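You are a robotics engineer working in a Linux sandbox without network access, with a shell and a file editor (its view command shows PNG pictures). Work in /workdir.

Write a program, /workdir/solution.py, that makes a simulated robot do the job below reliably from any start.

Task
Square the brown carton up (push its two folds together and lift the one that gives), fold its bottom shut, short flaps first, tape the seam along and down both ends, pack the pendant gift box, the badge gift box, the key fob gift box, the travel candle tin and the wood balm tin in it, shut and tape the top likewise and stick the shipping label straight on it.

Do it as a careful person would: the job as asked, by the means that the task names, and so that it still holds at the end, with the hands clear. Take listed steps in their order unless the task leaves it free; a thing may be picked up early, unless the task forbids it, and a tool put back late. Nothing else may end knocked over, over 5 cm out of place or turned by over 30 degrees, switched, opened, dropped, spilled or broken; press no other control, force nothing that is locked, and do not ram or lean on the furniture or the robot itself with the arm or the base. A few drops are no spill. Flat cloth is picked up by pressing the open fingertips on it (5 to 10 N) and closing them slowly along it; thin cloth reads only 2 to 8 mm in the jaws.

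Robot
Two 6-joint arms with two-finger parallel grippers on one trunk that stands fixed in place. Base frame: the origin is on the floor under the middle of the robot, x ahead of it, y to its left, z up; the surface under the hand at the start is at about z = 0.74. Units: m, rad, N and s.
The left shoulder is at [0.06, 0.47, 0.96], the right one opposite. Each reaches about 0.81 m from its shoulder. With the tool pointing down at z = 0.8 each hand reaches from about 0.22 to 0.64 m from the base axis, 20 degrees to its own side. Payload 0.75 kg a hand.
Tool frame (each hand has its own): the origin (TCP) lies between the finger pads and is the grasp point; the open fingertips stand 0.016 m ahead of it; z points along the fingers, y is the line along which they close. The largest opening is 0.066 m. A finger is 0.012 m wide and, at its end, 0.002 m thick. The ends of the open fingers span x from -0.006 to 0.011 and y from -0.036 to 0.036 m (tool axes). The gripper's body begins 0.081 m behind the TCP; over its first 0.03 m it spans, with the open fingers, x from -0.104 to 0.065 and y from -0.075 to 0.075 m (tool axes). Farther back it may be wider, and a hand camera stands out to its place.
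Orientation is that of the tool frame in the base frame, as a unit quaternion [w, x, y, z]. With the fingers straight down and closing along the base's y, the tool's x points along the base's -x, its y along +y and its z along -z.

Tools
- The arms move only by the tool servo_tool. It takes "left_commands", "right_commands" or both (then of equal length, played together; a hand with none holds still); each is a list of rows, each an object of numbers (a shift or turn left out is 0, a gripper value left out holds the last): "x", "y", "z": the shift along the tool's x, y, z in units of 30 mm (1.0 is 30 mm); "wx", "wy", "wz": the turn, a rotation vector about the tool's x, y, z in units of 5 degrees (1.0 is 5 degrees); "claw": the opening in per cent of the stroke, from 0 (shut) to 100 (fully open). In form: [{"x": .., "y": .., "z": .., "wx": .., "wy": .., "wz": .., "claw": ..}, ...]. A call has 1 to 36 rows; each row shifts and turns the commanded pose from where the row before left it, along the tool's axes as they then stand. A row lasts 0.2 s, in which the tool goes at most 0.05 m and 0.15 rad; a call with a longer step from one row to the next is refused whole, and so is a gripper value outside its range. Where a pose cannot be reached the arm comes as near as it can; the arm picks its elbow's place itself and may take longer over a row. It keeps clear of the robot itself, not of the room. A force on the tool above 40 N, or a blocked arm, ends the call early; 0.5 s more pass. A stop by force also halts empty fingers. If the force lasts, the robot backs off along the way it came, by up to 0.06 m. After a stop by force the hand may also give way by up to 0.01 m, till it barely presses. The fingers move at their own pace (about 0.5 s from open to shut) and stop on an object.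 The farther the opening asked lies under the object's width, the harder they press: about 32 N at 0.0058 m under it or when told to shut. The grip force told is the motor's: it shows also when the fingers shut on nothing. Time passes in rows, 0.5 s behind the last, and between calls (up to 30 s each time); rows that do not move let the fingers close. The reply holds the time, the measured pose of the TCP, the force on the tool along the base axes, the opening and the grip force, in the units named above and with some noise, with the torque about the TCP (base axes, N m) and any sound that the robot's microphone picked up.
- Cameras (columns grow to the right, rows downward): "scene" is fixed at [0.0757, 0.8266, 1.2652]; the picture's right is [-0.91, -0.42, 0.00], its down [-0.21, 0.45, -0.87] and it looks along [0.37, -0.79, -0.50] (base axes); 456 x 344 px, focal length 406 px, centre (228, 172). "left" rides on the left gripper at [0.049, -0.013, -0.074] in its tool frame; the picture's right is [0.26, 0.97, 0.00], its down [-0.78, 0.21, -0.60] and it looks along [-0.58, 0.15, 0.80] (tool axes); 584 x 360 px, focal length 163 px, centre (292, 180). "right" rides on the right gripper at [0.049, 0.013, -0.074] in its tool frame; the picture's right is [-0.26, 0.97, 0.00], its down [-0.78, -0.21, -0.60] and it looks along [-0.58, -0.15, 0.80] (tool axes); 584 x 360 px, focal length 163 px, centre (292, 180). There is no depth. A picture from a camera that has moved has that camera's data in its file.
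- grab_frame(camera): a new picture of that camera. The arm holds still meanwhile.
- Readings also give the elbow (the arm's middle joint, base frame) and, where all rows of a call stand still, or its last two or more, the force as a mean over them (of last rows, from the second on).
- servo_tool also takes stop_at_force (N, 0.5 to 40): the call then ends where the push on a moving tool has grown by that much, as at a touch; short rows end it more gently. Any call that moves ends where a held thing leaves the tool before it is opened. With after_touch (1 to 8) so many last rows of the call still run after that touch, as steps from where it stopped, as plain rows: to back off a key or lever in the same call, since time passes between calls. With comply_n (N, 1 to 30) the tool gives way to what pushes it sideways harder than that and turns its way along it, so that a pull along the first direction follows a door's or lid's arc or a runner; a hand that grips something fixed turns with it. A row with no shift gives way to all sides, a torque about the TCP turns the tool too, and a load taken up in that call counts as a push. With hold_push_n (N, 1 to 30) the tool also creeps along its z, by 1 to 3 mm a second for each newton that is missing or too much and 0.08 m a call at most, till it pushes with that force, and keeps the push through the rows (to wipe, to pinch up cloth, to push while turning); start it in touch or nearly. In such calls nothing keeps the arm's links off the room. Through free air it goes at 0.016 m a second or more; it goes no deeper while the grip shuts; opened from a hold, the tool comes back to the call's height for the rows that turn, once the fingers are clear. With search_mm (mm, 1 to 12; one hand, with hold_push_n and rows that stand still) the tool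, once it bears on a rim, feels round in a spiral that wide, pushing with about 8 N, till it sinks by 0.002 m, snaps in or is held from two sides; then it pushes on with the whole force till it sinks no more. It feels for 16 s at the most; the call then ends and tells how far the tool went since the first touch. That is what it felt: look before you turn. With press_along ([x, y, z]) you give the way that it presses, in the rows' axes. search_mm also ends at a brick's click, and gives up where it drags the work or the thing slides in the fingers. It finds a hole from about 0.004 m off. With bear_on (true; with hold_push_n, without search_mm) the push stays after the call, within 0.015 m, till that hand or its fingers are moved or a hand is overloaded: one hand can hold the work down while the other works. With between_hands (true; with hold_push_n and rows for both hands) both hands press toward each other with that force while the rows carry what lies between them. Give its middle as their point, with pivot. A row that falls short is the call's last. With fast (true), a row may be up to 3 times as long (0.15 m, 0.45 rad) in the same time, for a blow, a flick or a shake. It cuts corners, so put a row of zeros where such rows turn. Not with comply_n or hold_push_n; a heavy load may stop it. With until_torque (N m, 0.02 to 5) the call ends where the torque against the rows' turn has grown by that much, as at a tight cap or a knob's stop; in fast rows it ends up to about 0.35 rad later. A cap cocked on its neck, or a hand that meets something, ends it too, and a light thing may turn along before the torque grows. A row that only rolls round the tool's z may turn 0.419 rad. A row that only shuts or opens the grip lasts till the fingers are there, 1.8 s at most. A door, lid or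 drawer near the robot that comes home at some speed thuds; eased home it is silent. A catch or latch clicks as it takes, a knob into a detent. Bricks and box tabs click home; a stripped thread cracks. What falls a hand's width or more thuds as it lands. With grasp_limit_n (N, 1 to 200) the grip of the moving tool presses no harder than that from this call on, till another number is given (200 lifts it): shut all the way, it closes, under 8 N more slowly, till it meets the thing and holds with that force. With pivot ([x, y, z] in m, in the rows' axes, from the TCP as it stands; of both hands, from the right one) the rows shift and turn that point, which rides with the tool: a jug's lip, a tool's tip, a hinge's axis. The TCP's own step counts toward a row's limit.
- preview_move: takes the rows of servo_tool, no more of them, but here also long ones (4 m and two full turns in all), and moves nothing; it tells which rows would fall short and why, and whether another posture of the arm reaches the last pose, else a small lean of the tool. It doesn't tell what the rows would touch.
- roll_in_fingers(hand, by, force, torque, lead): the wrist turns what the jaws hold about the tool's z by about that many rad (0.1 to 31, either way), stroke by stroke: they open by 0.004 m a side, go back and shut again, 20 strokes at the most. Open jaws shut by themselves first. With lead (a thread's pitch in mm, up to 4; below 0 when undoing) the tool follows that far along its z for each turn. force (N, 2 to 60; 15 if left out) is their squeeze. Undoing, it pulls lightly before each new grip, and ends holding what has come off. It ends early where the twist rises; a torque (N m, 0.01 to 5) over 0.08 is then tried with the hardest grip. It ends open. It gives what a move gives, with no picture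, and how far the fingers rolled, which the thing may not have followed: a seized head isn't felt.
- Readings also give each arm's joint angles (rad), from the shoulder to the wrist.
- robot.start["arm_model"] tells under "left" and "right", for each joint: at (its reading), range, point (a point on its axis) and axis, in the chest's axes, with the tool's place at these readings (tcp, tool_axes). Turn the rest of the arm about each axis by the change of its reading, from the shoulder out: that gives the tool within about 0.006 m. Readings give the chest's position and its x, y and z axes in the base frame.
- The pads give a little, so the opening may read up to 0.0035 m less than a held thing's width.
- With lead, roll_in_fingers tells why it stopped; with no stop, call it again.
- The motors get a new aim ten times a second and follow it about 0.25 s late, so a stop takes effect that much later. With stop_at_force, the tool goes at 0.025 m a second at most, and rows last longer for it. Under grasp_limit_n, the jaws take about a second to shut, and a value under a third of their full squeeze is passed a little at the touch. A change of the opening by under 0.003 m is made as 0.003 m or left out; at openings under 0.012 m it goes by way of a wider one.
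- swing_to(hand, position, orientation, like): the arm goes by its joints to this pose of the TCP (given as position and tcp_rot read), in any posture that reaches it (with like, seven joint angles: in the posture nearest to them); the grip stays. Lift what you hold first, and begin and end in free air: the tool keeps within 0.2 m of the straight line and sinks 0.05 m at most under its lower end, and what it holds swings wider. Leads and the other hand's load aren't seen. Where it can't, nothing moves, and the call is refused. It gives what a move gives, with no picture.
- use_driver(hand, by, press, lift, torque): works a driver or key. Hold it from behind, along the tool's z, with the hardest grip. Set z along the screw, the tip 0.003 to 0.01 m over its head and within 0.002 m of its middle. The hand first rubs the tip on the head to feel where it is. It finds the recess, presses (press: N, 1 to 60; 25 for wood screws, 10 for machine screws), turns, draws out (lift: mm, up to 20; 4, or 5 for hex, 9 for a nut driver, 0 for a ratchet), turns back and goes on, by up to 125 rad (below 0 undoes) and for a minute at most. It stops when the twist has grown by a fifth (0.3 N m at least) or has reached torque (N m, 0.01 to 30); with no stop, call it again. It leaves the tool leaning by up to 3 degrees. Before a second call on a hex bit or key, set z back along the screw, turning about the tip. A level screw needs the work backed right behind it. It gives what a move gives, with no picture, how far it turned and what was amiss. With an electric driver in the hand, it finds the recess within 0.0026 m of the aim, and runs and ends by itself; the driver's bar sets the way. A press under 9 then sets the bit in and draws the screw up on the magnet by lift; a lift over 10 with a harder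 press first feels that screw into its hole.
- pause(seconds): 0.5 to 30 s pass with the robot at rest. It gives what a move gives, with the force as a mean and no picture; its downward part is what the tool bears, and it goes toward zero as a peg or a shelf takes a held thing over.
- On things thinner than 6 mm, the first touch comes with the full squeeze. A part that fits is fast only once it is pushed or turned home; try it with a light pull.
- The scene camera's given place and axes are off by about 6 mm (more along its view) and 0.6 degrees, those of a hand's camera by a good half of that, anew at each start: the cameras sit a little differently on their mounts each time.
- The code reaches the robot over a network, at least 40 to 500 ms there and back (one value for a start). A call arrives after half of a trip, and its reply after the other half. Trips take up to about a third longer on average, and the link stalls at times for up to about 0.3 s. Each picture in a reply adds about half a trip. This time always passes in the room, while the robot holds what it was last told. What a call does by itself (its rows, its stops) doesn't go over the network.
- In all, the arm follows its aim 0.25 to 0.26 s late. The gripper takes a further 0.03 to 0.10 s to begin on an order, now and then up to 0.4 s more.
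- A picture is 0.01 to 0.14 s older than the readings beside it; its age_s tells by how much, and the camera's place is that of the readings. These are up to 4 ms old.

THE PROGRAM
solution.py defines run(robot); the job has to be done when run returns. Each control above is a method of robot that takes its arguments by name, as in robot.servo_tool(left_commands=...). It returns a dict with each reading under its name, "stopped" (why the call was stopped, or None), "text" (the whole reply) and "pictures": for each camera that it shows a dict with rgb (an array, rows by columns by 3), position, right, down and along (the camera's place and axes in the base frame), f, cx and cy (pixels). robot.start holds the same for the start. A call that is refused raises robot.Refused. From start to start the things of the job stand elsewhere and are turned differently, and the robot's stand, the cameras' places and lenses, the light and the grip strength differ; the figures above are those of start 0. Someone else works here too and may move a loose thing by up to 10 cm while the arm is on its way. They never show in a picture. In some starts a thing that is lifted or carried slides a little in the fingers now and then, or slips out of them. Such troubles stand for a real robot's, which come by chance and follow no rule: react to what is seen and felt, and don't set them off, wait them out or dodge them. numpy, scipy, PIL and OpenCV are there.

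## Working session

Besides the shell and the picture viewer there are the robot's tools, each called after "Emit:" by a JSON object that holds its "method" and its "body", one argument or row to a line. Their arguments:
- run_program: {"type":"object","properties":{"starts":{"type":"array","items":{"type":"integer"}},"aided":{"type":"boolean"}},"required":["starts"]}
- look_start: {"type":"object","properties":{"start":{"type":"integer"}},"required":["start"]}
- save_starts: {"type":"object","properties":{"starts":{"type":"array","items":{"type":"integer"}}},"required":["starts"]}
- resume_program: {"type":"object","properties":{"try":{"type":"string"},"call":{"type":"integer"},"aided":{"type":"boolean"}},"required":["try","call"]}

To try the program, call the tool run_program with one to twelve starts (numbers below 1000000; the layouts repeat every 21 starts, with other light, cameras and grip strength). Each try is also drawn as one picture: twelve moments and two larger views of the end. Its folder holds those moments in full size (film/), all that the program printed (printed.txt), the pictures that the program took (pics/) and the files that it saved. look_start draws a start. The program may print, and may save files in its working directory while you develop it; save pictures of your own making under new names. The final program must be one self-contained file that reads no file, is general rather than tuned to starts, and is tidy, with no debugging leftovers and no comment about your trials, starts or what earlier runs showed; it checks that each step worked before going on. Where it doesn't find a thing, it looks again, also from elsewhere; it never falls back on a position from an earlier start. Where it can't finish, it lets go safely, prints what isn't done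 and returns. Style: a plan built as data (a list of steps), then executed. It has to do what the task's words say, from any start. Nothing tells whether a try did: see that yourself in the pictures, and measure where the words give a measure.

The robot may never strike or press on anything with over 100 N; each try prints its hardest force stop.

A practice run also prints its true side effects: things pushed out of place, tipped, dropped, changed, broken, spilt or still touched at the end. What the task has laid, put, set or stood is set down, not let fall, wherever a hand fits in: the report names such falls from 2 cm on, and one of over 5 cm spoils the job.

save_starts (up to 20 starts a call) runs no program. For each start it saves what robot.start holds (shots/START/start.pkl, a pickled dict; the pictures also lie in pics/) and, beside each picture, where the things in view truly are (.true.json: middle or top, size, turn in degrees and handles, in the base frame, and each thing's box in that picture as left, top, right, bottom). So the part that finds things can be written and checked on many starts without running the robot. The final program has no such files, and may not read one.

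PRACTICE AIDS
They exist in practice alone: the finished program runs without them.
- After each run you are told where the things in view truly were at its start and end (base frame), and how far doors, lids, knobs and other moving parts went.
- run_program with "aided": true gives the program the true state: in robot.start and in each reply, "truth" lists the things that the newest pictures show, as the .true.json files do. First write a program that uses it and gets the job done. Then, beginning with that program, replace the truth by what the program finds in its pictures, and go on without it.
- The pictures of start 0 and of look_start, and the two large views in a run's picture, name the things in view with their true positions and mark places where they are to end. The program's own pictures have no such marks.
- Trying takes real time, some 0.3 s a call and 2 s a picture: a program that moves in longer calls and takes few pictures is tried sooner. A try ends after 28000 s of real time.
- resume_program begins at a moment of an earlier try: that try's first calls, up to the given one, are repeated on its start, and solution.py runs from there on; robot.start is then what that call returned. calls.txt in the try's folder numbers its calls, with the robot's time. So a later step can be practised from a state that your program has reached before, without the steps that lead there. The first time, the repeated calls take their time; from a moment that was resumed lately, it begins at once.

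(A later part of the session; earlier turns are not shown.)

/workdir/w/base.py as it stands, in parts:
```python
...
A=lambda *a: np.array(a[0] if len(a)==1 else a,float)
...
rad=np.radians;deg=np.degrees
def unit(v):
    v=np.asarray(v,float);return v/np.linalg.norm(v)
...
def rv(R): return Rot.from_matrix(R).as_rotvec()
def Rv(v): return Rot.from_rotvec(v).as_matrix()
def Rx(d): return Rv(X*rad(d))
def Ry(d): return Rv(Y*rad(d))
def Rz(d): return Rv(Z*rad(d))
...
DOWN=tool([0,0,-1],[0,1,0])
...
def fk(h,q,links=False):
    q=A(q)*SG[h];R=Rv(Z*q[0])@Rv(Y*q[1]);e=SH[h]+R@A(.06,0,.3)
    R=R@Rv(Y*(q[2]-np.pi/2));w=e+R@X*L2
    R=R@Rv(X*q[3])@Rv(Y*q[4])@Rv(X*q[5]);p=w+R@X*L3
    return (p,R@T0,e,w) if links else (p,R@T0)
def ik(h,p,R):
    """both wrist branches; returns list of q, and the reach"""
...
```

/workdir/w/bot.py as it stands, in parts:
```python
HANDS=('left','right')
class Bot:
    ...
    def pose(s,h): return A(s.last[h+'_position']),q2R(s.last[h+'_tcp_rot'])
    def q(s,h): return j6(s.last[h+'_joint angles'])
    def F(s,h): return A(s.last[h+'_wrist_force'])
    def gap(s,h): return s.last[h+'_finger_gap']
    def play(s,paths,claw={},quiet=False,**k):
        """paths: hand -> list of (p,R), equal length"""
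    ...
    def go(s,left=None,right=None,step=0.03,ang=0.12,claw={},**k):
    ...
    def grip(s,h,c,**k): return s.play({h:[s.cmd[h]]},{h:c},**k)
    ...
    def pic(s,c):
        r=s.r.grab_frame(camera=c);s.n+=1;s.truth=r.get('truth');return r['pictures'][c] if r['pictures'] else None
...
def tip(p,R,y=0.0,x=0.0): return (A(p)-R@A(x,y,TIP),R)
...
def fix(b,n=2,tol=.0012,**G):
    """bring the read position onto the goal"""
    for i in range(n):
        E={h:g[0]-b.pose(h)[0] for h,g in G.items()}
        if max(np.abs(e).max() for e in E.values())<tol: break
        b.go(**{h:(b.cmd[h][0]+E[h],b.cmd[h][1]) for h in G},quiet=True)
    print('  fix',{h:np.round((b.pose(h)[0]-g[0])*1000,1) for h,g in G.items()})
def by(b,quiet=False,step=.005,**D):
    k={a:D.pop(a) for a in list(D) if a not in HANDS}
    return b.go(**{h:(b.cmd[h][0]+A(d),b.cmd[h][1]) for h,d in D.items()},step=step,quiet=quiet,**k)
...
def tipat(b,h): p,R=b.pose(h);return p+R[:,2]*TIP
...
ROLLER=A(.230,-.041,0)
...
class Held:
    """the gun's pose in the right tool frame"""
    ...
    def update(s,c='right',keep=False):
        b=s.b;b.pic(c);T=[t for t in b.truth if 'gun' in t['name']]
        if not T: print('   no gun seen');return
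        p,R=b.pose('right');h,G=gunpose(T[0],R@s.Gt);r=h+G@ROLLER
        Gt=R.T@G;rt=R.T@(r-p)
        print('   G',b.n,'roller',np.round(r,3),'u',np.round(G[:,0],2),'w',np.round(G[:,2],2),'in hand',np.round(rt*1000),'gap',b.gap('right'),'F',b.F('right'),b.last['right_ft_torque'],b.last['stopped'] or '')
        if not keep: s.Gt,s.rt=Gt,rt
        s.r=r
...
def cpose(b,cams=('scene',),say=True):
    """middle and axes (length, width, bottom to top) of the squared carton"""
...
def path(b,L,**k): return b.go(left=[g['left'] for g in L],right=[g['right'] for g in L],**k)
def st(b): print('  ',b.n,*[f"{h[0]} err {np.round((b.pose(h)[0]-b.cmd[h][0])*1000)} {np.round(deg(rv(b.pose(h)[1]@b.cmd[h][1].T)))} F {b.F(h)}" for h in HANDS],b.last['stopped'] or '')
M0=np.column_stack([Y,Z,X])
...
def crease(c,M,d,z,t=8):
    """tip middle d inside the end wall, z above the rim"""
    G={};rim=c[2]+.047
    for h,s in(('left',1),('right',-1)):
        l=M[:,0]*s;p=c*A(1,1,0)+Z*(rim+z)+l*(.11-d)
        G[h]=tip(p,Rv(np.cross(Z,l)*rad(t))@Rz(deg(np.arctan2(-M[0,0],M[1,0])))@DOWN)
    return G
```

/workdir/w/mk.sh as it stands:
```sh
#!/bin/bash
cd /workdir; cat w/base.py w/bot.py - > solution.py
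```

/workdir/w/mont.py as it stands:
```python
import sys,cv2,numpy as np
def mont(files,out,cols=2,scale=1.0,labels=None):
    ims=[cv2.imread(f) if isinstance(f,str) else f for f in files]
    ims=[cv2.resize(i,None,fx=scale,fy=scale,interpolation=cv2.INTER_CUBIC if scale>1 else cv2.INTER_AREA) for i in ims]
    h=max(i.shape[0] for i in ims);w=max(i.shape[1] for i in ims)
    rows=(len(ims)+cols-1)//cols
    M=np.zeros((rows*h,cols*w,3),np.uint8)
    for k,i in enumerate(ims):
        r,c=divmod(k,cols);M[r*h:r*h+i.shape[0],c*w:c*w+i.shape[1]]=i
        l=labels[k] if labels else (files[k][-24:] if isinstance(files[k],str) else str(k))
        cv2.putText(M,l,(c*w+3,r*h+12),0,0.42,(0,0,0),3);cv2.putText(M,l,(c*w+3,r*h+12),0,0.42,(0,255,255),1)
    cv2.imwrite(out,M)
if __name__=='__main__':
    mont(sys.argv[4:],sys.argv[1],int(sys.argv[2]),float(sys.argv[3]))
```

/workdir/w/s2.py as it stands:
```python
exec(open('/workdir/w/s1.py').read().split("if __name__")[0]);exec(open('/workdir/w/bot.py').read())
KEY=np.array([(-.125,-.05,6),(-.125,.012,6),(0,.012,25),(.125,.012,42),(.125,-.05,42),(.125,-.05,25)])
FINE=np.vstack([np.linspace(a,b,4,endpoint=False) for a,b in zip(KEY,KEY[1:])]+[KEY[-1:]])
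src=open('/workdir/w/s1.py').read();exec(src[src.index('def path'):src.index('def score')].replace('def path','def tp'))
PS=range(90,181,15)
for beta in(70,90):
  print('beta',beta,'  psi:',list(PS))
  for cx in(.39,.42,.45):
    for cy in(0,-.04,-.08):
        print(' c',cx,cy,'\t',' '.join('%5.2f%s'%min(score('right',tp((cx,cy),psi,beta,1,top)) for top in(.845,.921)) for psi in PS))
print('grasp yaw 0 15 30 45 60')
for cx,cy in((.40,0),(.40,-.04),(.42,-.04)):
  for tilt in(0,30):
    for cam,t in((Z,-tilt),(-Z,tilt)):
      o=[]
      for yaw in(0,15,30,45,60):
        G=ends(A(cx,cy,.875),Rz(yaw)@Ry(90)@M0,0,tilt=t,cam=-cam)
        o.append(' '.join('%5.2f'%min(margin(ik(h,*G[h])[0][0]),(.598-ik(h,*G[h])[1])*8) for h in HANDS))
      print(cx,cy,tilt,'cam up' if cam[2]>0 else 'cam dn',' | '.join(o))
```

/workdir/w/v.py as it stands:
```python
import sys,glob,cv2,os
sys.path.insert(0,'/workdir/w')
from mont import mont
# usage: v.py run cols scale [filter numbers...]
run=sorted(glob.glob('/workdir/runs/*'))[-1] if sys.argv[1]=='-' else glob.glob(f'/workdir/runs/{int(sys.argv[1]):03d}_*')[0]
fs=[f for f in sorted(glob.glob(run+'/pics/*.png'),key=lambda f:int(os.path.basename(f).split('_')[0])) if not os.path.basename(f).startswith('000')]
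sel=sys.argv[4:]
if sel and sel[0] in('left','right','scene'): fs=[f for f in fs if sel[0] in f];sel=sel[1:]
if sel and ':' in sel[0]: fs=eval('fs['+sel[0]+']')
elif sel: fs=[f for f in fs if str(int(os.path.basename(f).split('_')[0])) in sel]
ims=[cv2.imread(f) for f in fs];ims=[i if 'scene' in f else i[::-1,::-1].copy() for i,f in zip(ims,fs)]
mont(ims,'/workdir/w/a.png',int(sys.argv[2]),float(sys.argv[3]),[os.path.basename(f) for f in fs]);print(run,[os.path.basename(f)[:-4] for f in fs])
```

```bash
cd /workdir; cat >> w/bot.py <<'E'
def jpath(h,q0,g,br=0,n=None):
    q1=ik(h,*g)[0][br];P=[fk(h,q0+(q1-q0)*t) for t in np.linspace(0,1,41)]
    m=max(max(np.linalg.norm(a[0]-c[0])/.04,np.linalg.norm(rv(a[1].T@c[1]))/.13) for a,c in zip(P,P[1:]))
    n=n or int(np.ceil(m*40))+1
    return [fk(h,q0+(q1-q0)*i/n) for i in range(1,n+1)]
def jmove(b,claw={},**G):
    Q={h:min(ik(h,*b.cmd[h])[0],key=lambda a:abs(a-b.q(h)).sum()) for h in G}
    n=max(len(jpath(h,Q[h],g)) for h,g in G.items())
    return b.play({h:jpath(h,Q[h],g,n=n) for h,g in G.items()},claw,quiet=True)
def upside(yaw): return Rz(yaw)@Ry(90)@M0
def aim(z,near=DOWN):
    """the tool along z, turned the least from `near`"""
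    z=unit(z);a=np.cross(near[:,2],z);s=np.linalg.norm(a)
    return near if s<1e-9 else Rv(a/s*np.arctan2(s,near[:,2]@z))@near
def tilted(az,t,near=DOWN): return aim(-(Rz(az)@X*np.sin(rad(t))+Z*np.cos(rad(t))),near)
def longs(c,yaw,a,r,off=.006,dl=0):
    G={};rim=c[2]+.051;Q=Rz(yaw)
    for h,s in(('left',1),('right',-1)):
        o=Q@X*s;p=c*A(1,1,0)+Z*rim+o*(.076-r*np.sin(rad(a))+off*np.cos(rad(a)))+Z*(r*np.cos(rad(a))+off*.5*np.sin(rad(a)))+Q@Y*dl
        G[h]=tip(p,tilted(85,50,Q@DOWN) if s>0 else tilted(yaw+210,42,Q@DOWN))
    return G
GT=np.diag([1.,-1,-1])
def pickgun(b,H=A(.357,-.308,.769),yaw=5,ug=.045):
    G=Rz(yaw);R=G@GT;p=H+G@A(ug,0,-.008)
    jmove(b,right=(p+Z*.12,R),claw={'right':70})
    b.go(right=(p+Z*.03,R),quiet=True);fix(b,right=(p+Z*.03,R))
    by(b,right=[0,0,-.03],quiet=True);fix(b,right=(p,R),n=1)
    b.grip('right',0,quiet=True)
    c=b.cmd['right'][0];N=H+G@A(.23,-.045,-.029);P=[]
    for t in np.linspace(0,1,11)[1:]:
        T=G@Ry(22*t)@Rx(55*t)@G.T;P.append((N+T@(c-N)+Z*.008*t,T@R))
    b.go(right=P,quiet=True)
    T2=G@Ry(40)@Rx(90)@G.T
    b.go(right=(N+T2@(c-N)+Z*.07,T2@R),quiet=True)
    return Held(b,GT)
E
w/mk.sh <<'E'
def run(robot):
    b=Bot(robot);c,M=cpose(b);g=dict(b.cmd);mid=(g['left'][0]+g['right'][0])/2
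    c1=A(.41,-.055,.866);yaw=35;P=[]
    for t in np.linspace(0,1,9)[1:]:
        T=Rz(yaw*t);m=mid+(c1-c)*t+Z*.012*np.sin(np.pi*t)**.5;P.append({h:(m+T@(g[h][0]-mid),T@g[h][1]) for h in HANDS})
    path(b,P,quiet=True,step=.015);st(b)
    c,M=cpose(b);M=upside(yaw)
    cl=lambda v:{'left':v,'right':v}
    b.go(**crease(c,M,.016,-.02,t=10),claw=cl(85),quiet=True)
    b.go(**crease(c,M,.016,.04,t=15),quiet=True,step=.015);st(b);c,M=cpose(b)
    b.go(**crease(c,M,-.03,.11,t=25),claw=cl(0),quiet=True)
    yaw=deg(np.arctan2(-M[0,0],M[1,0]))
    S=lambda *a,**k: longs(c,yaw,*a,**k)
    b.go(**S(-15,.115),quiet=True);G=S(-25,.062);b.go(**G,quiet=True);fix(b,**G,n=1);st(b)
    D={h:b.cmd[h][0]-G[h][0] for h in HANDS};S2=lambda *a:{h:(g[0]+D[h]*A(0,0,1),g[1]) for h,g in S(*a).items()}
    path(b,[S2(a,.06) for a in range(-10,41,10)],quiet=True,step=.01);st(b);cpose(b)
    path(b,[S2(a,.055) for a in range(50,101,10)],quiet=True,step=.01);st(b);cpose(b)
    path(b,[S2(a,.065) for a in range(90,20,-10)],quiet=True,step=.01);st(b);cpose(b)
    by(b,left=[-.05,.12,.05],right=[0,-.15,.08],step=.03,quiet=True)
    H=pickgun(b);b.pic('scene')
E
```

```text
(no output)
```

Emit:
{"method": "resume_program", "body": {
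  "try": "031_start14",
  "call": 56,
  "aided": true
}}

```text
start 14: the program ran to its end; ended at 143 s after 27 calls; force stops 0; side effects: order gun was pushed out of place; order gun is still touched; picture: runs/033_start14/film.png
truly, at the start (base frame, m): brown carton middle [0.425, 0.105, 0.742], turned -90.0 degrees; pendant gift box middle [0.31, 0.295, 0.753], turned -86.0 degrees; brown carton inside top [0.38, 0.105, 0.818], turned -90.0 degrees; badge gift box middle [0.315, 0.39, 0.756], turned -96.0 degrees; key fob gift box middle [0.395, 0.3, 0.751], turned -93.0 degrees; travel candle tin middle [0.405, 0.4, 0.759], turned -90.0 degrees; wood balm tin middle [0.435, -0.39, 0.752], turned -90.0 degrees; shipping label middle [0.54, 0.34, 0.815], turned -90.0 degrees; brown carton back bottom flap middle [0.336, -0.045, 0.751], turned to 0.0 degrees (shut 90.0, open 0.0); brown carton right bottom flap middle [0.34, -0.08, 0.744], turned to -0.0 degrees (shut 90.0, open 0.0); brown carton front bottom flap middle [0.336, 0.105, 0.742], turned to 0.0 degrees (shut 90.0, open 0.0); brown carton back wall middle [0.425, -0.045, 0.751], turned to 178.0 degrees (shut 90.0, open 0.0); brown carton left bottom flap middle [0.34, 0.14, 0.748], turned to 0.0 degrees (shut 90.0, open 0.0); brown carton left wall middle [0.425, 0.14, 0.748], turned to 2.0 degrees (shut 90.0, open 0.0); brown carton back top flap middle [0.514, -0.045, 0.751], turned to 0.0 degrees (shut 90.0, open 0.0); label feeder middle [0.566, 0.34, 0.777], turned -90.0 degrees
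truly, at the end (base frame, m): brown carton middle [0.273, -0.134, 0.866], turned -57.0 degrees; pendant gift box middle [0.31, 0.295, 0.753], turned -86.0 degrees; badge gift box middle [0.315, 0.39, 0.756], turned -96.0 degrees; key fob gift box middle [0.395, 0.301, 0.751], turned -92.0 degrees; travel candle tin middle [0.405, 0.4, 0.759], turned -90.0 degrees; wood balm tin middle [0.435, -0.39, 0.752], turned -90.0 degrees; shipping label middle [0.54, 0.34, 0.815], turned -90.0 degrees; red tape gun middle [0.444, -0.279, 0.783], turned 8.0 degrees; brown carton right top flap middle [0.4, -0.189, 0.782], turned to -0.0 degrees (shut 90.0, open 0.0); brown carton right wall middle [0.4, -0.189, 0.866], turned to 87.4 degrees (shut 90.0, open 0.0); brown carton back bottom flap middle [0.405, -0.057, 0.955], turned to 1.5 degrees (shut 90.0, open 0.0); brown carton left bottom flap middle [0.298, -0.034, 0.913], turned to 90.0 degrees (shut 90.0, open 0.0); brown carton right bottom flap middle [0.381, -0.156, 0.914], turned to 89.1 degrees (shut 90.0, open 0.0); brown carton front top flap middle [0.274, -0.134, 0.778], turned to 1.7 degrees (shut 90.0, open 0.0); brown carton back wall middle [0.405, -0.056, 0.866], turned to 92.6 degrees (shut 90.0, open 0.0); brown carton left wall middle [0.279, -0.001, 0.866], turned to 87.4 degrees (shut 90.0, open 0.0)
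truly, parts that move: brown carton back bottom flap turns from 90 (shut) to 0 (open) degrees: 0 at the start, 0 to 9.6 on the way, 1.5 at the end; brown carton right bottom flap turns from 90 (shut) to 0 (open) degrees: -0 at the start, -0 to 152.9 on the way, 89.1 at the end; brown carton front bottom flap turns from 90 (shut) to 0 (open) degrees: 0 at the start, 0 to 90.3 on the way, 48.7 at the end; brown carton back wall turns from 90 (shut) to 0 (open) degrees: 178 at the start, 90.5 to 178 on the way, 92.6 at the end; brown carton left bottom flap turns from 90 (shut) to 0 (open) degrees: 0 at the start, 0 to 157.3 on the way, 90 at the end; brown carton left wall turns from 90 (shut) to 0 (open) degrees: 2 at the start, 2 to 89.5 on the way, 87.4 at the end; brown carton back top flap turns from 90 (shut) to 0 (open) degrees: 0 at the start, -1.1 to 3.1 on the way, -1.1 at the end; brown carton right wall turns from 90 (shut) to 0 (open) degrees: 88.7 at the start, 87.4 to 89.5 on the way, 87.4 at the end
   >> 1 c [0.414 0.008 0.867] l [-0.02  1.    0.01] h [-0.    0.01 -1.  ] wall 88.7 lb 154.7 rb 152.4
   2 l err [-0.  2.  0.] [ 0. -0. -0.] F [-7.1 10.3  0.7] r err [-2.  1.  1.] [-0.  0. -0.] F [-6.8 -5.   2.3] 
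   >> 3 c [ 0.41  -0.057  0.866] l [-0.59  0.81  0.  ] h [-0. -0. -1.] wall 89.5 lb 152.9 rb 152.9
   5 l err [  0.  -0. -16.] [ 2.  1. -0.] F [ 0.7 -0.7 -4.3] r err [ -0.   1. -17.] [-1.  1.  1.] F [-1.   0.7 -3.8] 
   >> 6 c [ 0.407 -0.056  0.866] l [-0.58  0.82 -0.  ] h [ 0. -0. -1.] wall 89.4 rb 88.2 lb 90.1
  fix {'left': array([ 0.8,  0.1, -4.7]), 'right': array([-0.6,  1. , -0.7])}
   10 l err [ 3. -0. -2.] [ 0.  0. -0.] F [ 6.1 -2.1  1.7] r err [-2.  2.  2.] [ 0. -0.  1.] F [-0.2  0.4  2.2] 
   11 l err [ 38.  28. -11.] [1. 0. 4.] F [16.7 -1.5  2. ] r err [-14.   4.  -3.] [-1.  1.  2.] F [-10.2  -8.2   3.3] 
   >> 12 c [ 0.411 -0.047  0.866] l [-0.52  0.86 -0.  ] h [ 0. -0. -1.] wall 87.4 bb 9.6 fb 24.4 lb 90 rb 88.1 bt 3.1
   13 l err [47. 30. 10.] [-0. -2.  5.] F [9.8 5.1 5.5] r err [-7.  8. 15.] [ 1. -1.  1.] F [-9.2 -9.3 16.1] 
   >> 14 c [ 0.395 -0.058  0.866] l [-0.5   0.87 -0.  ] h [ 0. -0. -1.] wall 87.4 fb 90.3 bb 2.4 lb 90 rb 90
   15 l err [ -2.  -3. -16.] [ 1.  1. -0.] F [-1.   0.3 -2.6] r err [ 1.  2. -7.] [-1.  0.  0.] F [ 5.1  4.7 -1.3] 
   >> 16 c [ 0.339 -0.095  0.866] l [-0.53  0.85  0.  ] h [-0. -0. -1.] wall 87.4 bb 1.5 fb 48.7 rb 89.1 lb 90 bt -1.1 ft 1.7
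  fix {'right': array([-0.4, -0.4, -1.9])}
  fix {'right': array([ 0.2, -0.5, -0.9])}
  !! right row 1 reach 0.380 [ 0.32  0.45  1.98  0.3   0.76 -3.12]
  TEXT right hand out of reach, approached as far as the arm can: row 2 (row 2: joint 6 at its end (1 is at the shoulder); short by 0.004 m and 0.035 rad)
  !! right row 5 reach 0.440 [-0.2   0.62  1.71  1.37  1.78  3.05]
  TEXT right hand out of reach, approached as far as the arm can: row 1 (row 1: joint 6 at its end (1 is at the shoulder); short by 0.008 m and 0.07 rad)
   G 26 roller [ 0.587 -0.317  0.769] u [ 0.99  0.14 -0.07] w [ 0.08 -0.04  1.  ] in hand [193.  15. -21.] gap 0.0198 F [ 0.3  0.8 -8.5] [-0.15, 0.04, -0.11]
```

```bash
cd /workdir; cat > w/s3.py <<'E'
exec(open('/workdir/w/s2.py').read().split("PS=range")[0])
for top in(.845,.921):
  for side in(1,-1):
    P=tp((.41,-.055),125,90,side,top)
    print(top,side,[np.round(ik('right',*P[i])[0][0],2) for i in(0,8,16)])
H=A(.357,-.308,.769);G=Rz(5);N=H+G@A(.23,-.045,-.029);c=H+G@A(.045,0,-.008)
for yaw,pi,ro,up in((0,0,0,0),(0,22,0,0),(0,22,55,0),(0,40,90,.07),(0,80,90,.07),(-30,0,0,0),(-30,22,55,0),(-30,40,90,.07),(-30,80,90,.07),(20,0,0,0)):
    T=Rz(yaw)@G@Ry(pi)@Rx(ro)@G.T
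    Q,d=ik('right',N+T@(c-N)+Z*up,T@G@GT);print(yaw,pi,ro,np.round(Q[0],2),round(d,3))
E
python3 w/s3.py | sed 's/array//g;s/np.float64//g'
```

```text
0.845 1 [([0.59, 0.31, 2.2 , 3.11, 0.95, 3.05]), ([ 1.12,  0.28,  1.98, -2.42,  0.83,  2.17]), ([ 1.44,  0.73,  1.49, -2.08,  1.01,  1.64])]
0.845 -1 [([ 0.59,  0.31,  2.2 ,  3.11,  0.95, -0.09]), ([ 1.12,  0.28,  1.98, -2.42,  0.83, -0.97]), ([ 1.44,  0.73,  1.49, -2.08,  1.01, -1.5 ])]
0.921 1 [([0.59, 0.12, 2.15, 3.11, 0.69, 3.06]), ([ 1.12,  0.14,  1.88, -2.24,  0.66,  1.92]), ([ 1.44,  0.59,  1.46, -1.97,  0.93,  1.45])]
0.921 -1 [([ 0.59,  0.12,  2.15,  3.11,  0.69, -0.08]), ([ 1.12,  0.14,  1.88, -2.24,  0.66, -1.22]), ([ 1.44,  0.59,  1.46, -1.97,  0.93, -1.69])]
0 0 0 [ 0.45  0.49  1.98  0.    0.67 -2.78] 0.38
0 22 0 [ 0.38  0.59  1.54  0.11  1.38 -2.89] 0.474
0 22 55 [-0.06  0.61  1.74  0.9   1.44  2.75] 0.435
0 40 90 [-0.21  0.63  1.68  1.37  1.79  3.07] 0.447
0 80 90 [-0.14  0.95  0.9   1.5   1.79 -2.04] 0.569
-30 0 0 [ 0.59  0.67  1.62  0.    0.85 -2.11] 0.459
-30 22 55 [0.12 0.46 2.04 1.43 0.96 2.8 ] 0.367
-30 40 90 [-0.05  0.39  2.17  1.9   1.36  2.81] 0.335
-30 80 90 [-0.15  0.57  1.64  1.74  1.34 -2.41] 0.455
20 0 0 [0.28 0.44 2.08 0.   0.62 2.99] 0.358
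```

```bash
cd /workdir; cat > w/s3.py <<'E'
exec(open('/workdir/w/s2.py').read().split("PS=range")[0])
H=A(.357,-.308,.769);G=Rz(5);N=H+G@A(.23,-.045,-.029);c=H+G@A(.045,0,-.008)
def at(yaw,pi,ro,up=0,sh=A(0,0,0)):
    T=Rz(yaw)@G@Ry(pi)@Rx(ro)@G.T
    return ik('right',N+T@(c-N)+Z*up+sh,T@G@GT)
for yaw in(0,-15):
  for pi in(30,38,45):
    print(yaw,pi,[(ro,np.round(at(yaw,pi,ro)[0][0][4:],2),round(at(yaw,pi,ro)[1],2)) for ro in(-15,0,15,30)])
def info(q):
    p,R=fk('right',q);Gg=R@GT;print('  ',np.round(q,2),'tcp',np.round(p,2),'roller',np.round(p+Gg@(ROLLER-A(.045,0,-.008)),2),'wz %.2f'%Gg[2,2])
q0=at(0,42,0)[0][0];q1=at(0,42,0,.06,A(-.06,0,0))[0][0]
q2=A(0.05,.3,1.5,1.3,1.5,-2.2);q3=A(.25,.05,1.85,.9,.3,-1.1);q4=A(.3,.05,1.85,.5,-.4,-.5)
for a,e in((q0,q1),(q1,q2),(q2,q3),(q3,q4)):
    for t in(0,.33,.66): info(a+(e-a)*t)
info(q4)
E
python3 w/s3.py | sed 's/array//g;s/np.float64//g'
```

```text
0 30 [(-15, ([ 1.69, -2.82]), (0.52)), (0, ([ 1.63, -2.9 ]), (0.51)), (15, ([ 1.59, -2.99]), (0.5)), (30, ([ 1.56, -3.11]), (0.49))]
0 38 [(-15, ([ 1.95, -2.88]), (0.56)), (0, ([ 1.91, -2.89]), (0.55)), (15, ([ 1.85, -2.92]), (0.54)), (30, ([ 1.79, -2.98]), (0.53))]
0 45 [(-15, ([ 2.22, -2.92]), (0.59)), (0, ([ 2.18, -2.86]), (0.59)), (15, ([ 2.1 , -2.82]), (0.58)), (30, ([ 2.  , -2.83]), (0.56))]
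-15 30 [(-15, ([ 1.79, -2.58]), (0.55)), (0, ([ 1.63, -2.64]), (0.53)), (15, ([ 1.49, -2.76]), (0.5)), (30, ([ 1.38, -2.92]), (0.47))]
-15 38 [(-15, ([ 2.06, -2.61]), (0.58)), (0, ([ 1.89, -2.62]), (0.56)), (15, ([ 1.73, -2.69]), (0.54)), (30, ([ 1.6, -2.8]), (0.51))]
-15 45 [(-15, ([ 2.45, -2.56]), (0.61)), (0, ([ 2.17, -2.55]), (0.59)), (15, ([ 1.96, -2.6 ]), (0.57)), (30, ([ 1.78, -2.68]), (0.54))]
   [ 0.33  0.92  0.88  0.18  2.06 -2.88] tcp [ 0.46 -0.3   0.88] roller [ 0.61 -0.33  0.76] wz 0.74
   [ 0.34  0.82  1.    0.19  2.04 -2.87] tcp [ 0.45 -0.3   0.9 ] roller [ 0.59 -0.33  0.78] wz 0.74
   [ 0.35  0.72  1.11  0.2   2.02 -2.86] tcp [ 0.43 -0.3   0.92] roller [ 0.57 -0.33  0.8 ] wz 0.74
   [ 0.37  0.61  1.24  0.2   2.   -2.85] tcp [ 0.4  -0.3   0.94] roller [ 0.55 -0.33  0.82] wz 0.74
   [ 0.26  0.51  1.32  0.57  1.83 -2.63] tcp [ 0.42 -0.27  0.97] roller [ 0.55 -0.33  0.85] wz 0.72
   [ 0.16  0.41  1.41  0.93  1.67 -2.42] tcp [ 0.45 -0.25  1.03] roller [ 0.54 -0.32  0.88] wz 0.56
   [ 0.05  0.3   1.5   1.3   1.5  -2.2 ] tcp [ 0.49 -0.26  1.11] roller [ 0.53 -0.31  0.93] wz 0.28
   [ 0.12  0.22  1.62  1.17  1.1  -1.84] tcp [ 0.52 -0.25  1.07] roller [ 0.49 -0.34  0.91] wz 0.45
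   [ 0.18  0.13  1.73  1.04  0.71 -1.47] tcp [ 0.54 -0.27  1.05] roller [ 0.46 -0.34  0.9 ] wz 0.54
   [ 0.25  0.05  1.85  0.9   0.3  -1.1 ] tcp [ 0.56 -0.29  1.06] roller [ 0.46 -0.32  0.9 ] wz 0.48
   [ 0.27  0.05  1.85  0.77  0.07 -0.9 ] tcp [ 0.58 -0.32  1.09] roller [ 0.5  -0.32  0.91] wz 0.37
   [ 0.28  0.05  1.85  0.64 -0.16 -0.7 ] tcp [ 0.6  -0.33  1.12] roller [ 0.55 -0.32  0.94] wz 0.20
   [ 0.3   0.05  1.85  0.5  -0.4  -0.5 ] tcp [ 0.6  -0.34  1.16] roller [ 0.59 -0.31  0.98] wz -0.03
```

```bash
cd /workdir; cat >> w/bot.py <<'E'
def jseq(b,h,*Q,**k):
    q0=min(ik(h,*b.cmd[h])[0],key=lambda a:abs(a-b.q(h)).sum());P=[]
    for q1 in Q:
        S=[fk(h,q0+(q1-q0)*t) for t in np.linspace(0,1,41)]
        n=int(np.ceil(40*max(max(np.linalg.norm(a[0]-c[0])/.03,np.linalg.norm(rv(a[1].T@c[1]))/.1) for a,c in zip(S,S[1:]))))
        P+=[fk(h,q0+(q1-q0)*i/n) for i in range(1,n+1)];q0=q1
    b.play({h:P},quiet=True,**k);print('  jseq',np.round(b.q(h)-q0,2))
def pickgun(b,H=A(.357,-.308,.769),yaw=5,ug=.045):
    G=Rz(yaw);R=G@GT;p=H+G@A(ug,0,-.008)
    jmove(b,right=(p+Z*.12,R),claw={'right':70})
    b.go(right=(p+Z*.03,R),quiet=True);fix(b,right=(p+Z*.03,R))
    by(b,right=[0,0,-.03],quiet=True);fix(b,right=(p,R),n=1)
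    b.grip('right',0,quiet=True,grasp_limit_n=200)
    c=b.cmd['right'][0];N=H+G@A(.23,-.045,-.029);P=[]
    for t in np.linspace(0,1,13)[1:]:
        T=G@Ry(42*t)@Rx(18*t*t)@G.T;P.append((N+T@(c-N)+Z*(.004+.012*t),T@R))
    b.go(right=P,quiet=True)
    h=Held(b,GT)
    by(b,right=[-.06,0,.06],step=.015,quiet=True)
    jseq(b,'right',A(0.05,.3,1.5,1.3,1.5,-2.2),A(.25,.05,1.85,.9,.3,-1.1),A(.3,.05,1.85,.5,-.4,-.5))
    h.update();return h
E
w/mk.sh <<'E'
def run(robot):
    b=Bot(robot);c,M=cpose(b)
    C=lambda *a,**k: crease(c,M,*a,**k);cl=lambda v:{'left':v,'right':v}
    b.go(**C(.016,.04),claw=cl(85),quiet=True)
    b.go(**C(.016,-.048),quiet=True,step=.01)
    b.go(**C(.008,-.046,t=5),claw=cl(40),quiet=True)
    b.go(**C(.004,-.046,t=1),claw=cl(10),quiet=True);st(b);print(b.gap('left'),b.last['left_grip_force']);c,M=cpose(b)
    g=dict(b.cmd);mid=(g['left'][0]+g['right'][0])/2
    c1=A(.41,-.055,.866);yaw=35;P=[]
    for t in np.linspace(0,1,9)[1:]:
        T=Rz(yaw*t);m=mid+(c1-c)*t+Z*.014*np.sin(np.pi*t)**.5;P.append({h:(m+T@(g[h][0]-mid),T@g[h][1]) for h in HANDS})
    path(b,P,quiet=True,step=.015);st(b)
    c,M=cpose(b);M=upside(yaw)
    b.go(**crease(c,M,.016,-.03,t=10),claw=cl(85),quiet=True)
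    b.go(**crease(c,M,.016,.04,t=15),quiet=True,step=.015);st(b);c,M=cpose(b)
    b.go(**crease(c,M,-.03,.11,t=25),claw=cl(0),quiet=True)
    yaw=deg(np.arctan2(-M[0,0],M[1,0]))
    S=lambda *a,**k: longs(c,yaw,*a,**k)
    b.go(**S(-15,.115),quiet=True);G=S(-25,.062);b.go(**G,quiet=True);fix(b,**G,n=1);st(b)
    D={h:b.cmd[h][0]-G[h][0] for h in HANDS};S2=lambda *a:{h:(g[0]+D[h]*A(0,0,1),g[1]) for h,g in S(*a).items()}
    path(b,[S2(a,.06) for a in range(-10,41,10)],quiet=True,step=.01);st(b);cpose(b)
    path(b,[S2(a,.055) for a in range(50,101,10)],quiet=True,step=.01);st(b);cpose(b)
    path(b,[S2(a,.065) for a in range(90,20,-10)],quiet=True,step=.01);st(b);cpose(b)
    by(b,left=[-.05,.12,.05],right=[0,-.15,.08],step=.03,quiet=True)
    H=pickgun(b);b.pic('scene')
E
```

```text
(no output)
```

Emit:
{"method": "resume_program", "body": {
  "try": "028_start14",
  "call": 47,
  "aided": true
}}

```text
start 14: the program ran to its end; ended at 150 s after 34 calls; force stops 0; side effects: order gun is still touched; picture: runs/034_start14/film.png
truly, at the start (base frame, m): brown carton middle [0.425, 0.105, 0.742], turned -90.0 degrees; pendant gift box middle [0.31, 0.295, 0.753], turned -86.0 degrees; brown carton inside top [0.38, 0.105, 0.818], turned -90.0 degrees; badge gift box middle [0.315, 0.39, 0.756], turned -96.0 degrees; key fob gift box middle [0.395, 0.3, 0.751], turned -93.0 degrees; travel candle tin middle [0.405, 0.4, 0.759], turned -90.0 degrees; wood balm tin middle [0.435, -0.39, 0.752], turned -90.0 degrees; shipping label middle [0.54, 0.34, 0.815], turned -90.0 degrees; brown carton back bottom flap middle [0.336, -0.045, 0.751], turned to 0.0 degrees (shut 90.0, open 0.0); brown carton right bottom flap middle [0.34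, -0.08, 0.744], turned to -0.0 degrees (shut 90.0, open 0.0); brown carton front bottom flap middle [0.336, 0.105, 0.742], turned to 0.0 degrees (shut 90.0, open 0.0); brown carton back wall middle [0.425, -0.045, 0.751], turned to 178.0 degrees (shut 90.0, open 0.0); brown carton left bottom flap middle [0.34, 0.14, 0.748], turned to 0.0 degrees (shut 90.0, open 0.0); brown carton left wall middle [0.425, 0.14, 0.748], turned to 2.0 degrees (shut 90.0, open 0.0); brown carton back top flap middle [0.514, -0.045, 0.751], turned to 0.0 degrees (shut 90.0, open 0.0); label feeder middle [0.566, 0.34, 0.777], turned -90.0 degrees
truly, at the end (base frame, m): brown carton middle [0.281, -0.144, 0.866], turned -52.0 degrees; pendant gift box middle [0.31, 0.295, 0.753], turned -86.0 degrees; badge gift box middle [0.315, 0.39, 0.756], turned -96.0 degrees; key fob gift box middle [0.395, 0.301, 0.751], turned -92.0 degrees; travel candle tin middle [0.405, 0.4, 0.759], turned -90.0 degrees; wood balm tin middle [0.435, -0.39, 0.752], turned -90.0 degrees; shipping label middle [0.54, 0.34, 0.815], turned -90.0 degrees; red tape gun middle [0.588, -0.35, 1.039], turned -51.0 degrees; brown carton back bottom flap middle [0.404, -0.054, 0.955], turned to 1.5 degrees (shut 90.0, open 0.0); brown carton left bottom flap middle [0.295, -0.041, 0.906], turned to 101.6 degrees (shut 90.0, open 0.0); brown carton back wall middle [0.405, -0.054, 0.866], turned to 92.6 degrees (shut 90.0, open 0.0); brown carton left wall middle [0.274, -0.011, 0.866], turned to 87.4 degrees (shut 90.0, open 0.0); brown carton front bottom flap middle [0.303, -0.126, 0.942], turned to 48.5 degrees (shut 90.0, open 0.0); brown carton right bottom flap middle [0.39, -0.156, 0.906], turned to 101.6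 degrees (shut 90.0, open 0.0); brown carton back top flap middle [0.406, -0.053, 0.778], turned to -1.1 degrees (shut 90.0, open 0.0); brown carton right wall middle [0.413, -0.186, 0.866], turned to 87.4 degrees (shut 90.0, open 0.0)
truly, parts that move: brown carton back bottom flap turns from 90 (shut) to 0 (open) degrees: 0 at the start, 0 to 11.6 on the way, 1.5 at the end; brown carton right bottom flap turns from 90 (shut) to 0 (open) degrees: -0 at the start, -0 to 172 on the way, 101.6 at the end; brown carton front bottom flap turns from 90 (shut) to 0 (open) degrees: 0 at the start, 0 to 90.6 on the way, 48.5 at the end; brown carton back wall turns from 90 (shut) to 0 (open) degrees: 178 at the start, 90.2 to 178 on the way, 92.6 at the end; brown carton left bottom flap turns from 90 (shut) to 0 (open) degrees: 0 at the start, 0 to 172 on the way, 101.6 at the end; brown carton left wall turns from 90 (shut) to 0 (open) degrees: 2 at the start, 2 to 89.8 on the way, 87.4 at the end; brown carton back top flap turns from 90 (shut) to 0 (open) degrees: 0 at the start, -1.1 to 3.5 on the way, -1.1 at the end; brown carton right wall turns from 90 (shut) to 0 (open) degrees: 88.7 at the start, 87.4 to 89.8 on the way, 87.4 at the end
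   >> 1 c [0.416 0.006 0.866] l [-0.01  1.    0.  ] h [-0.  0. -1.] wall 88.7 lb 72.8 rb 71.8
   5 l err [ 5.  5. 14.] [-0. -1.  0.] F [-5.1  5.7 -0.4] r err [ 5. -4. 13.] [ 1. -1. -1.] F [-6.1 -6.8 -0.5] 
0.0077 5.4
   >> 6 c [0.416 0.008 0.866] l [-0.02  1.    0.  ] h [-0.  0. -1.] wall 89.0 rb 172 lb 171.6
   7 l err [ 4.  5. 14.] [-0. -1.  0.] F [-6.  10.7  1.1] r err [ 5. -6. 13.] [ 1. -1. -1.] F [ 0.6 -0.8  2.6] 
   >> 8 c [ 0.411 -0.059  0.866] l [-0.58  0.82  0.  ] h [-0. -0. -1.] wall 89.8 rb 172 lb 172
   10 l err [ 2.  3. -4.] [ 1. -0.  0.] F [ 1.4  0.3 -4.1] r err [-1. -1. -5.] [-1.  0.  0.] F [ 0.  -0.4 -3.7] 
   >> 11 c [ 0.411 -0.059  0.866] l [-0.57  0.82 -0.  ] h [ 0. -0. -1.] wall 89.7 rb 101.9 lb 101.6
  fix {'left': array([-1. ,  0.7, -5.6]), 'right': array([0.4, 0.3, 0. ])}
   15 l err [3. 4. 5.] [ 0. -0.  0.] F [ 9.5 -5.6  0.4] r err [ 1. -3. 15.] [ 1. -1.  0.] F [1.5 0.3 3.1] 
   16 l err [37. 29.  3.] [ 1. -1.  4.] F [16.  -2.6  0.5] r err [-12.   1.   8.] [ 0. -0.  2.] F [-11.   -7.9   3. ] 
   >> 17 c [ 0.418 -0.051  0.866] l [-0.55  0.84 -0.  ] h [ 0.  0. -1.] wall 87.4 fb 21.6 bb 11.6 lb 101.6 rb 101.8 bt 3.5
   18 l err [51. 35. 25.] [-1. -3.  5.] F [9.8 5.4 5.3] r err [-5.  6. 27.] [ 2. -2.  1.] F [-8.6 -7.8 15.7] 
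   >> 19 c [ 0.407 -0.059  0.866] l [-0.54  0.84 -0.  ] h [ 0.01  0.   -1.  ] wall 87.4 fb 90.6 bb 6.1 lb 101.6 rb 101.7
   20 l err [-1.  1. -2.] [ 0. -0. -0.] F [-1.7  0.3 -4.1] r err [ 3. -0.  5.] [ 0. -1.  0.] F [ 5.   4.8 -1.5] 
   >> 21 c [ 0.344 -0.099  0.866] l [-0.61  0.79 -0.  ] h [ 0.01 -0.   -1.  ] wall 87.4 bb 1.5 fb 48.5 rb 101.6 lb 101.6 bt -1.1
  fix {'right': array([ 0.8,  0.7, -0.6])}
  fix {'right': array([ 0.9,  0.9, -0.8])}
   G 29 roller [ 0.592 -0.321  0.765] u [ 0.68  0.13 -0.72] w [ 0.74 -0.1   0.67] in hand [192.  30.  10.] gap 0.022 F [-10.   -2.9  -2.9] [-0.22, -0.11, -0.02] 
  TEXT right hand out of reach, approached as far as the arm can: row 33 (row 33: the arm can't take that pose from this posture; short by 0.008 m and 0.052 rad)
  TEXT right hand out of reach, approached as far as the arm can: row 1 (row 1: the arm can't take that pose from this posture; short by 0.016 m and 0.087 rad)
  jseq [-0.04  0.01 -0.    0.46  0.42 -0.54]
   G 33 roller [ 0.577 -0.316  0.896] u [ 0.1  -0.13 -0.99] w [-0.89 -0.45 -0.03] in hand [183.  26.  57.] gap 0.0218 F [ 6.3  1.7 -4.3] [0.18, 0.1, 0.13]
```

```bash
cd /workdir; python3 w/v.py - 2 1.9 scene 4:8
```

```text
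/workdir/runs/034_start14 ['084_scene', '086_scene', '088_scene', '104_scene']
```

View /workdir/w/a.png

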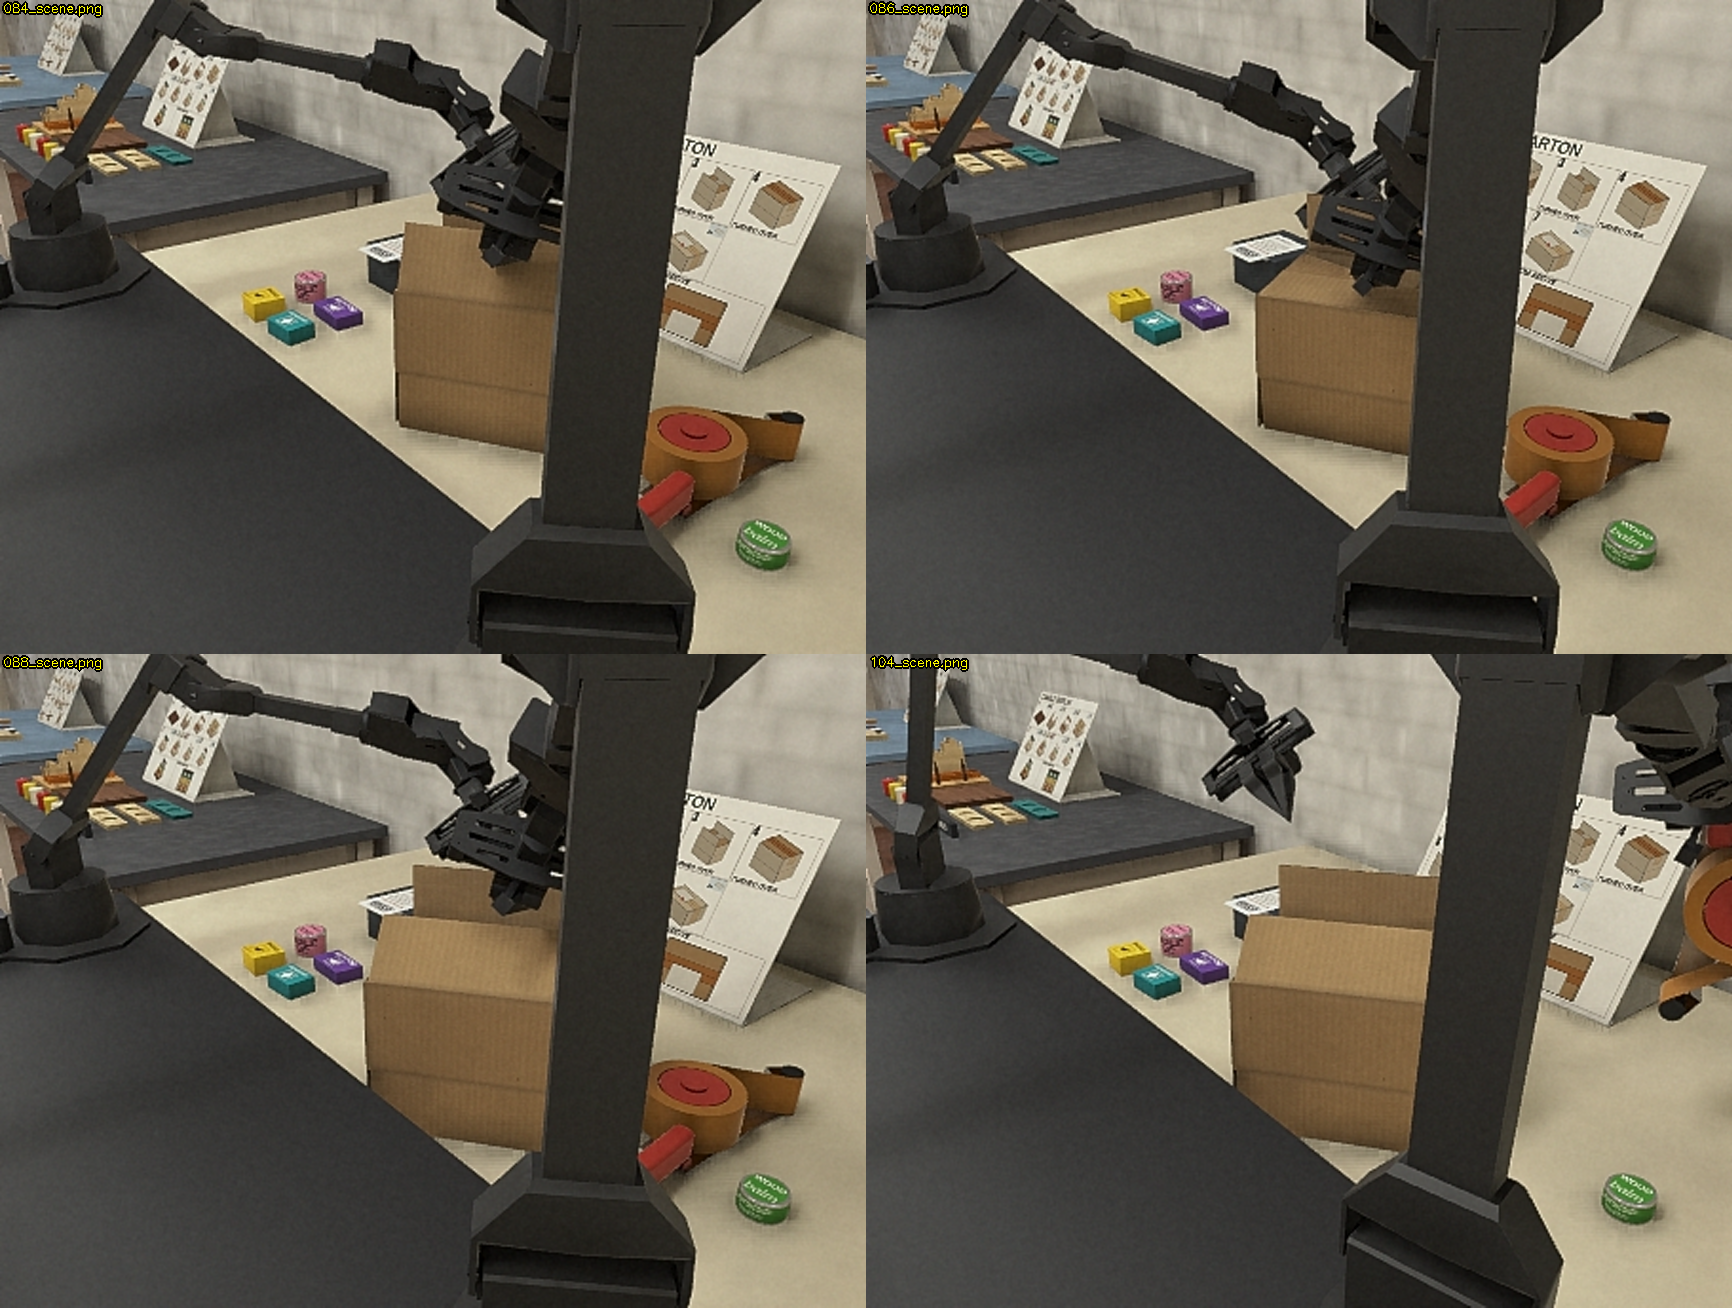

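```bash
cd /workdir; w/mk.sh <<'E'
def run(robot):
    b=Bot(robot);c,M=cpose(b,('left','right','scene'))
    n=Rz(35)@X
    def rep():
        c,M=cpose(b);print('     tips',*[(np.round(((tipat(b,h)-c)@n,(tipat(b,h)-c)@M[:,0],tipat(b,h)[2]-.917),3),'F %.1f'%(b.F(h)@n),'e %.0f'%((b.pose(h)[0]-b.cmd[h][0])@n*1000)) for h in HANDS])
    rep()
    for i in range(7):
        by(b,left=-n*.012,right=n*.012,quiet=True);rep()
    b.pic('left');b.pic('right')
E
```

```text
(no output)
```

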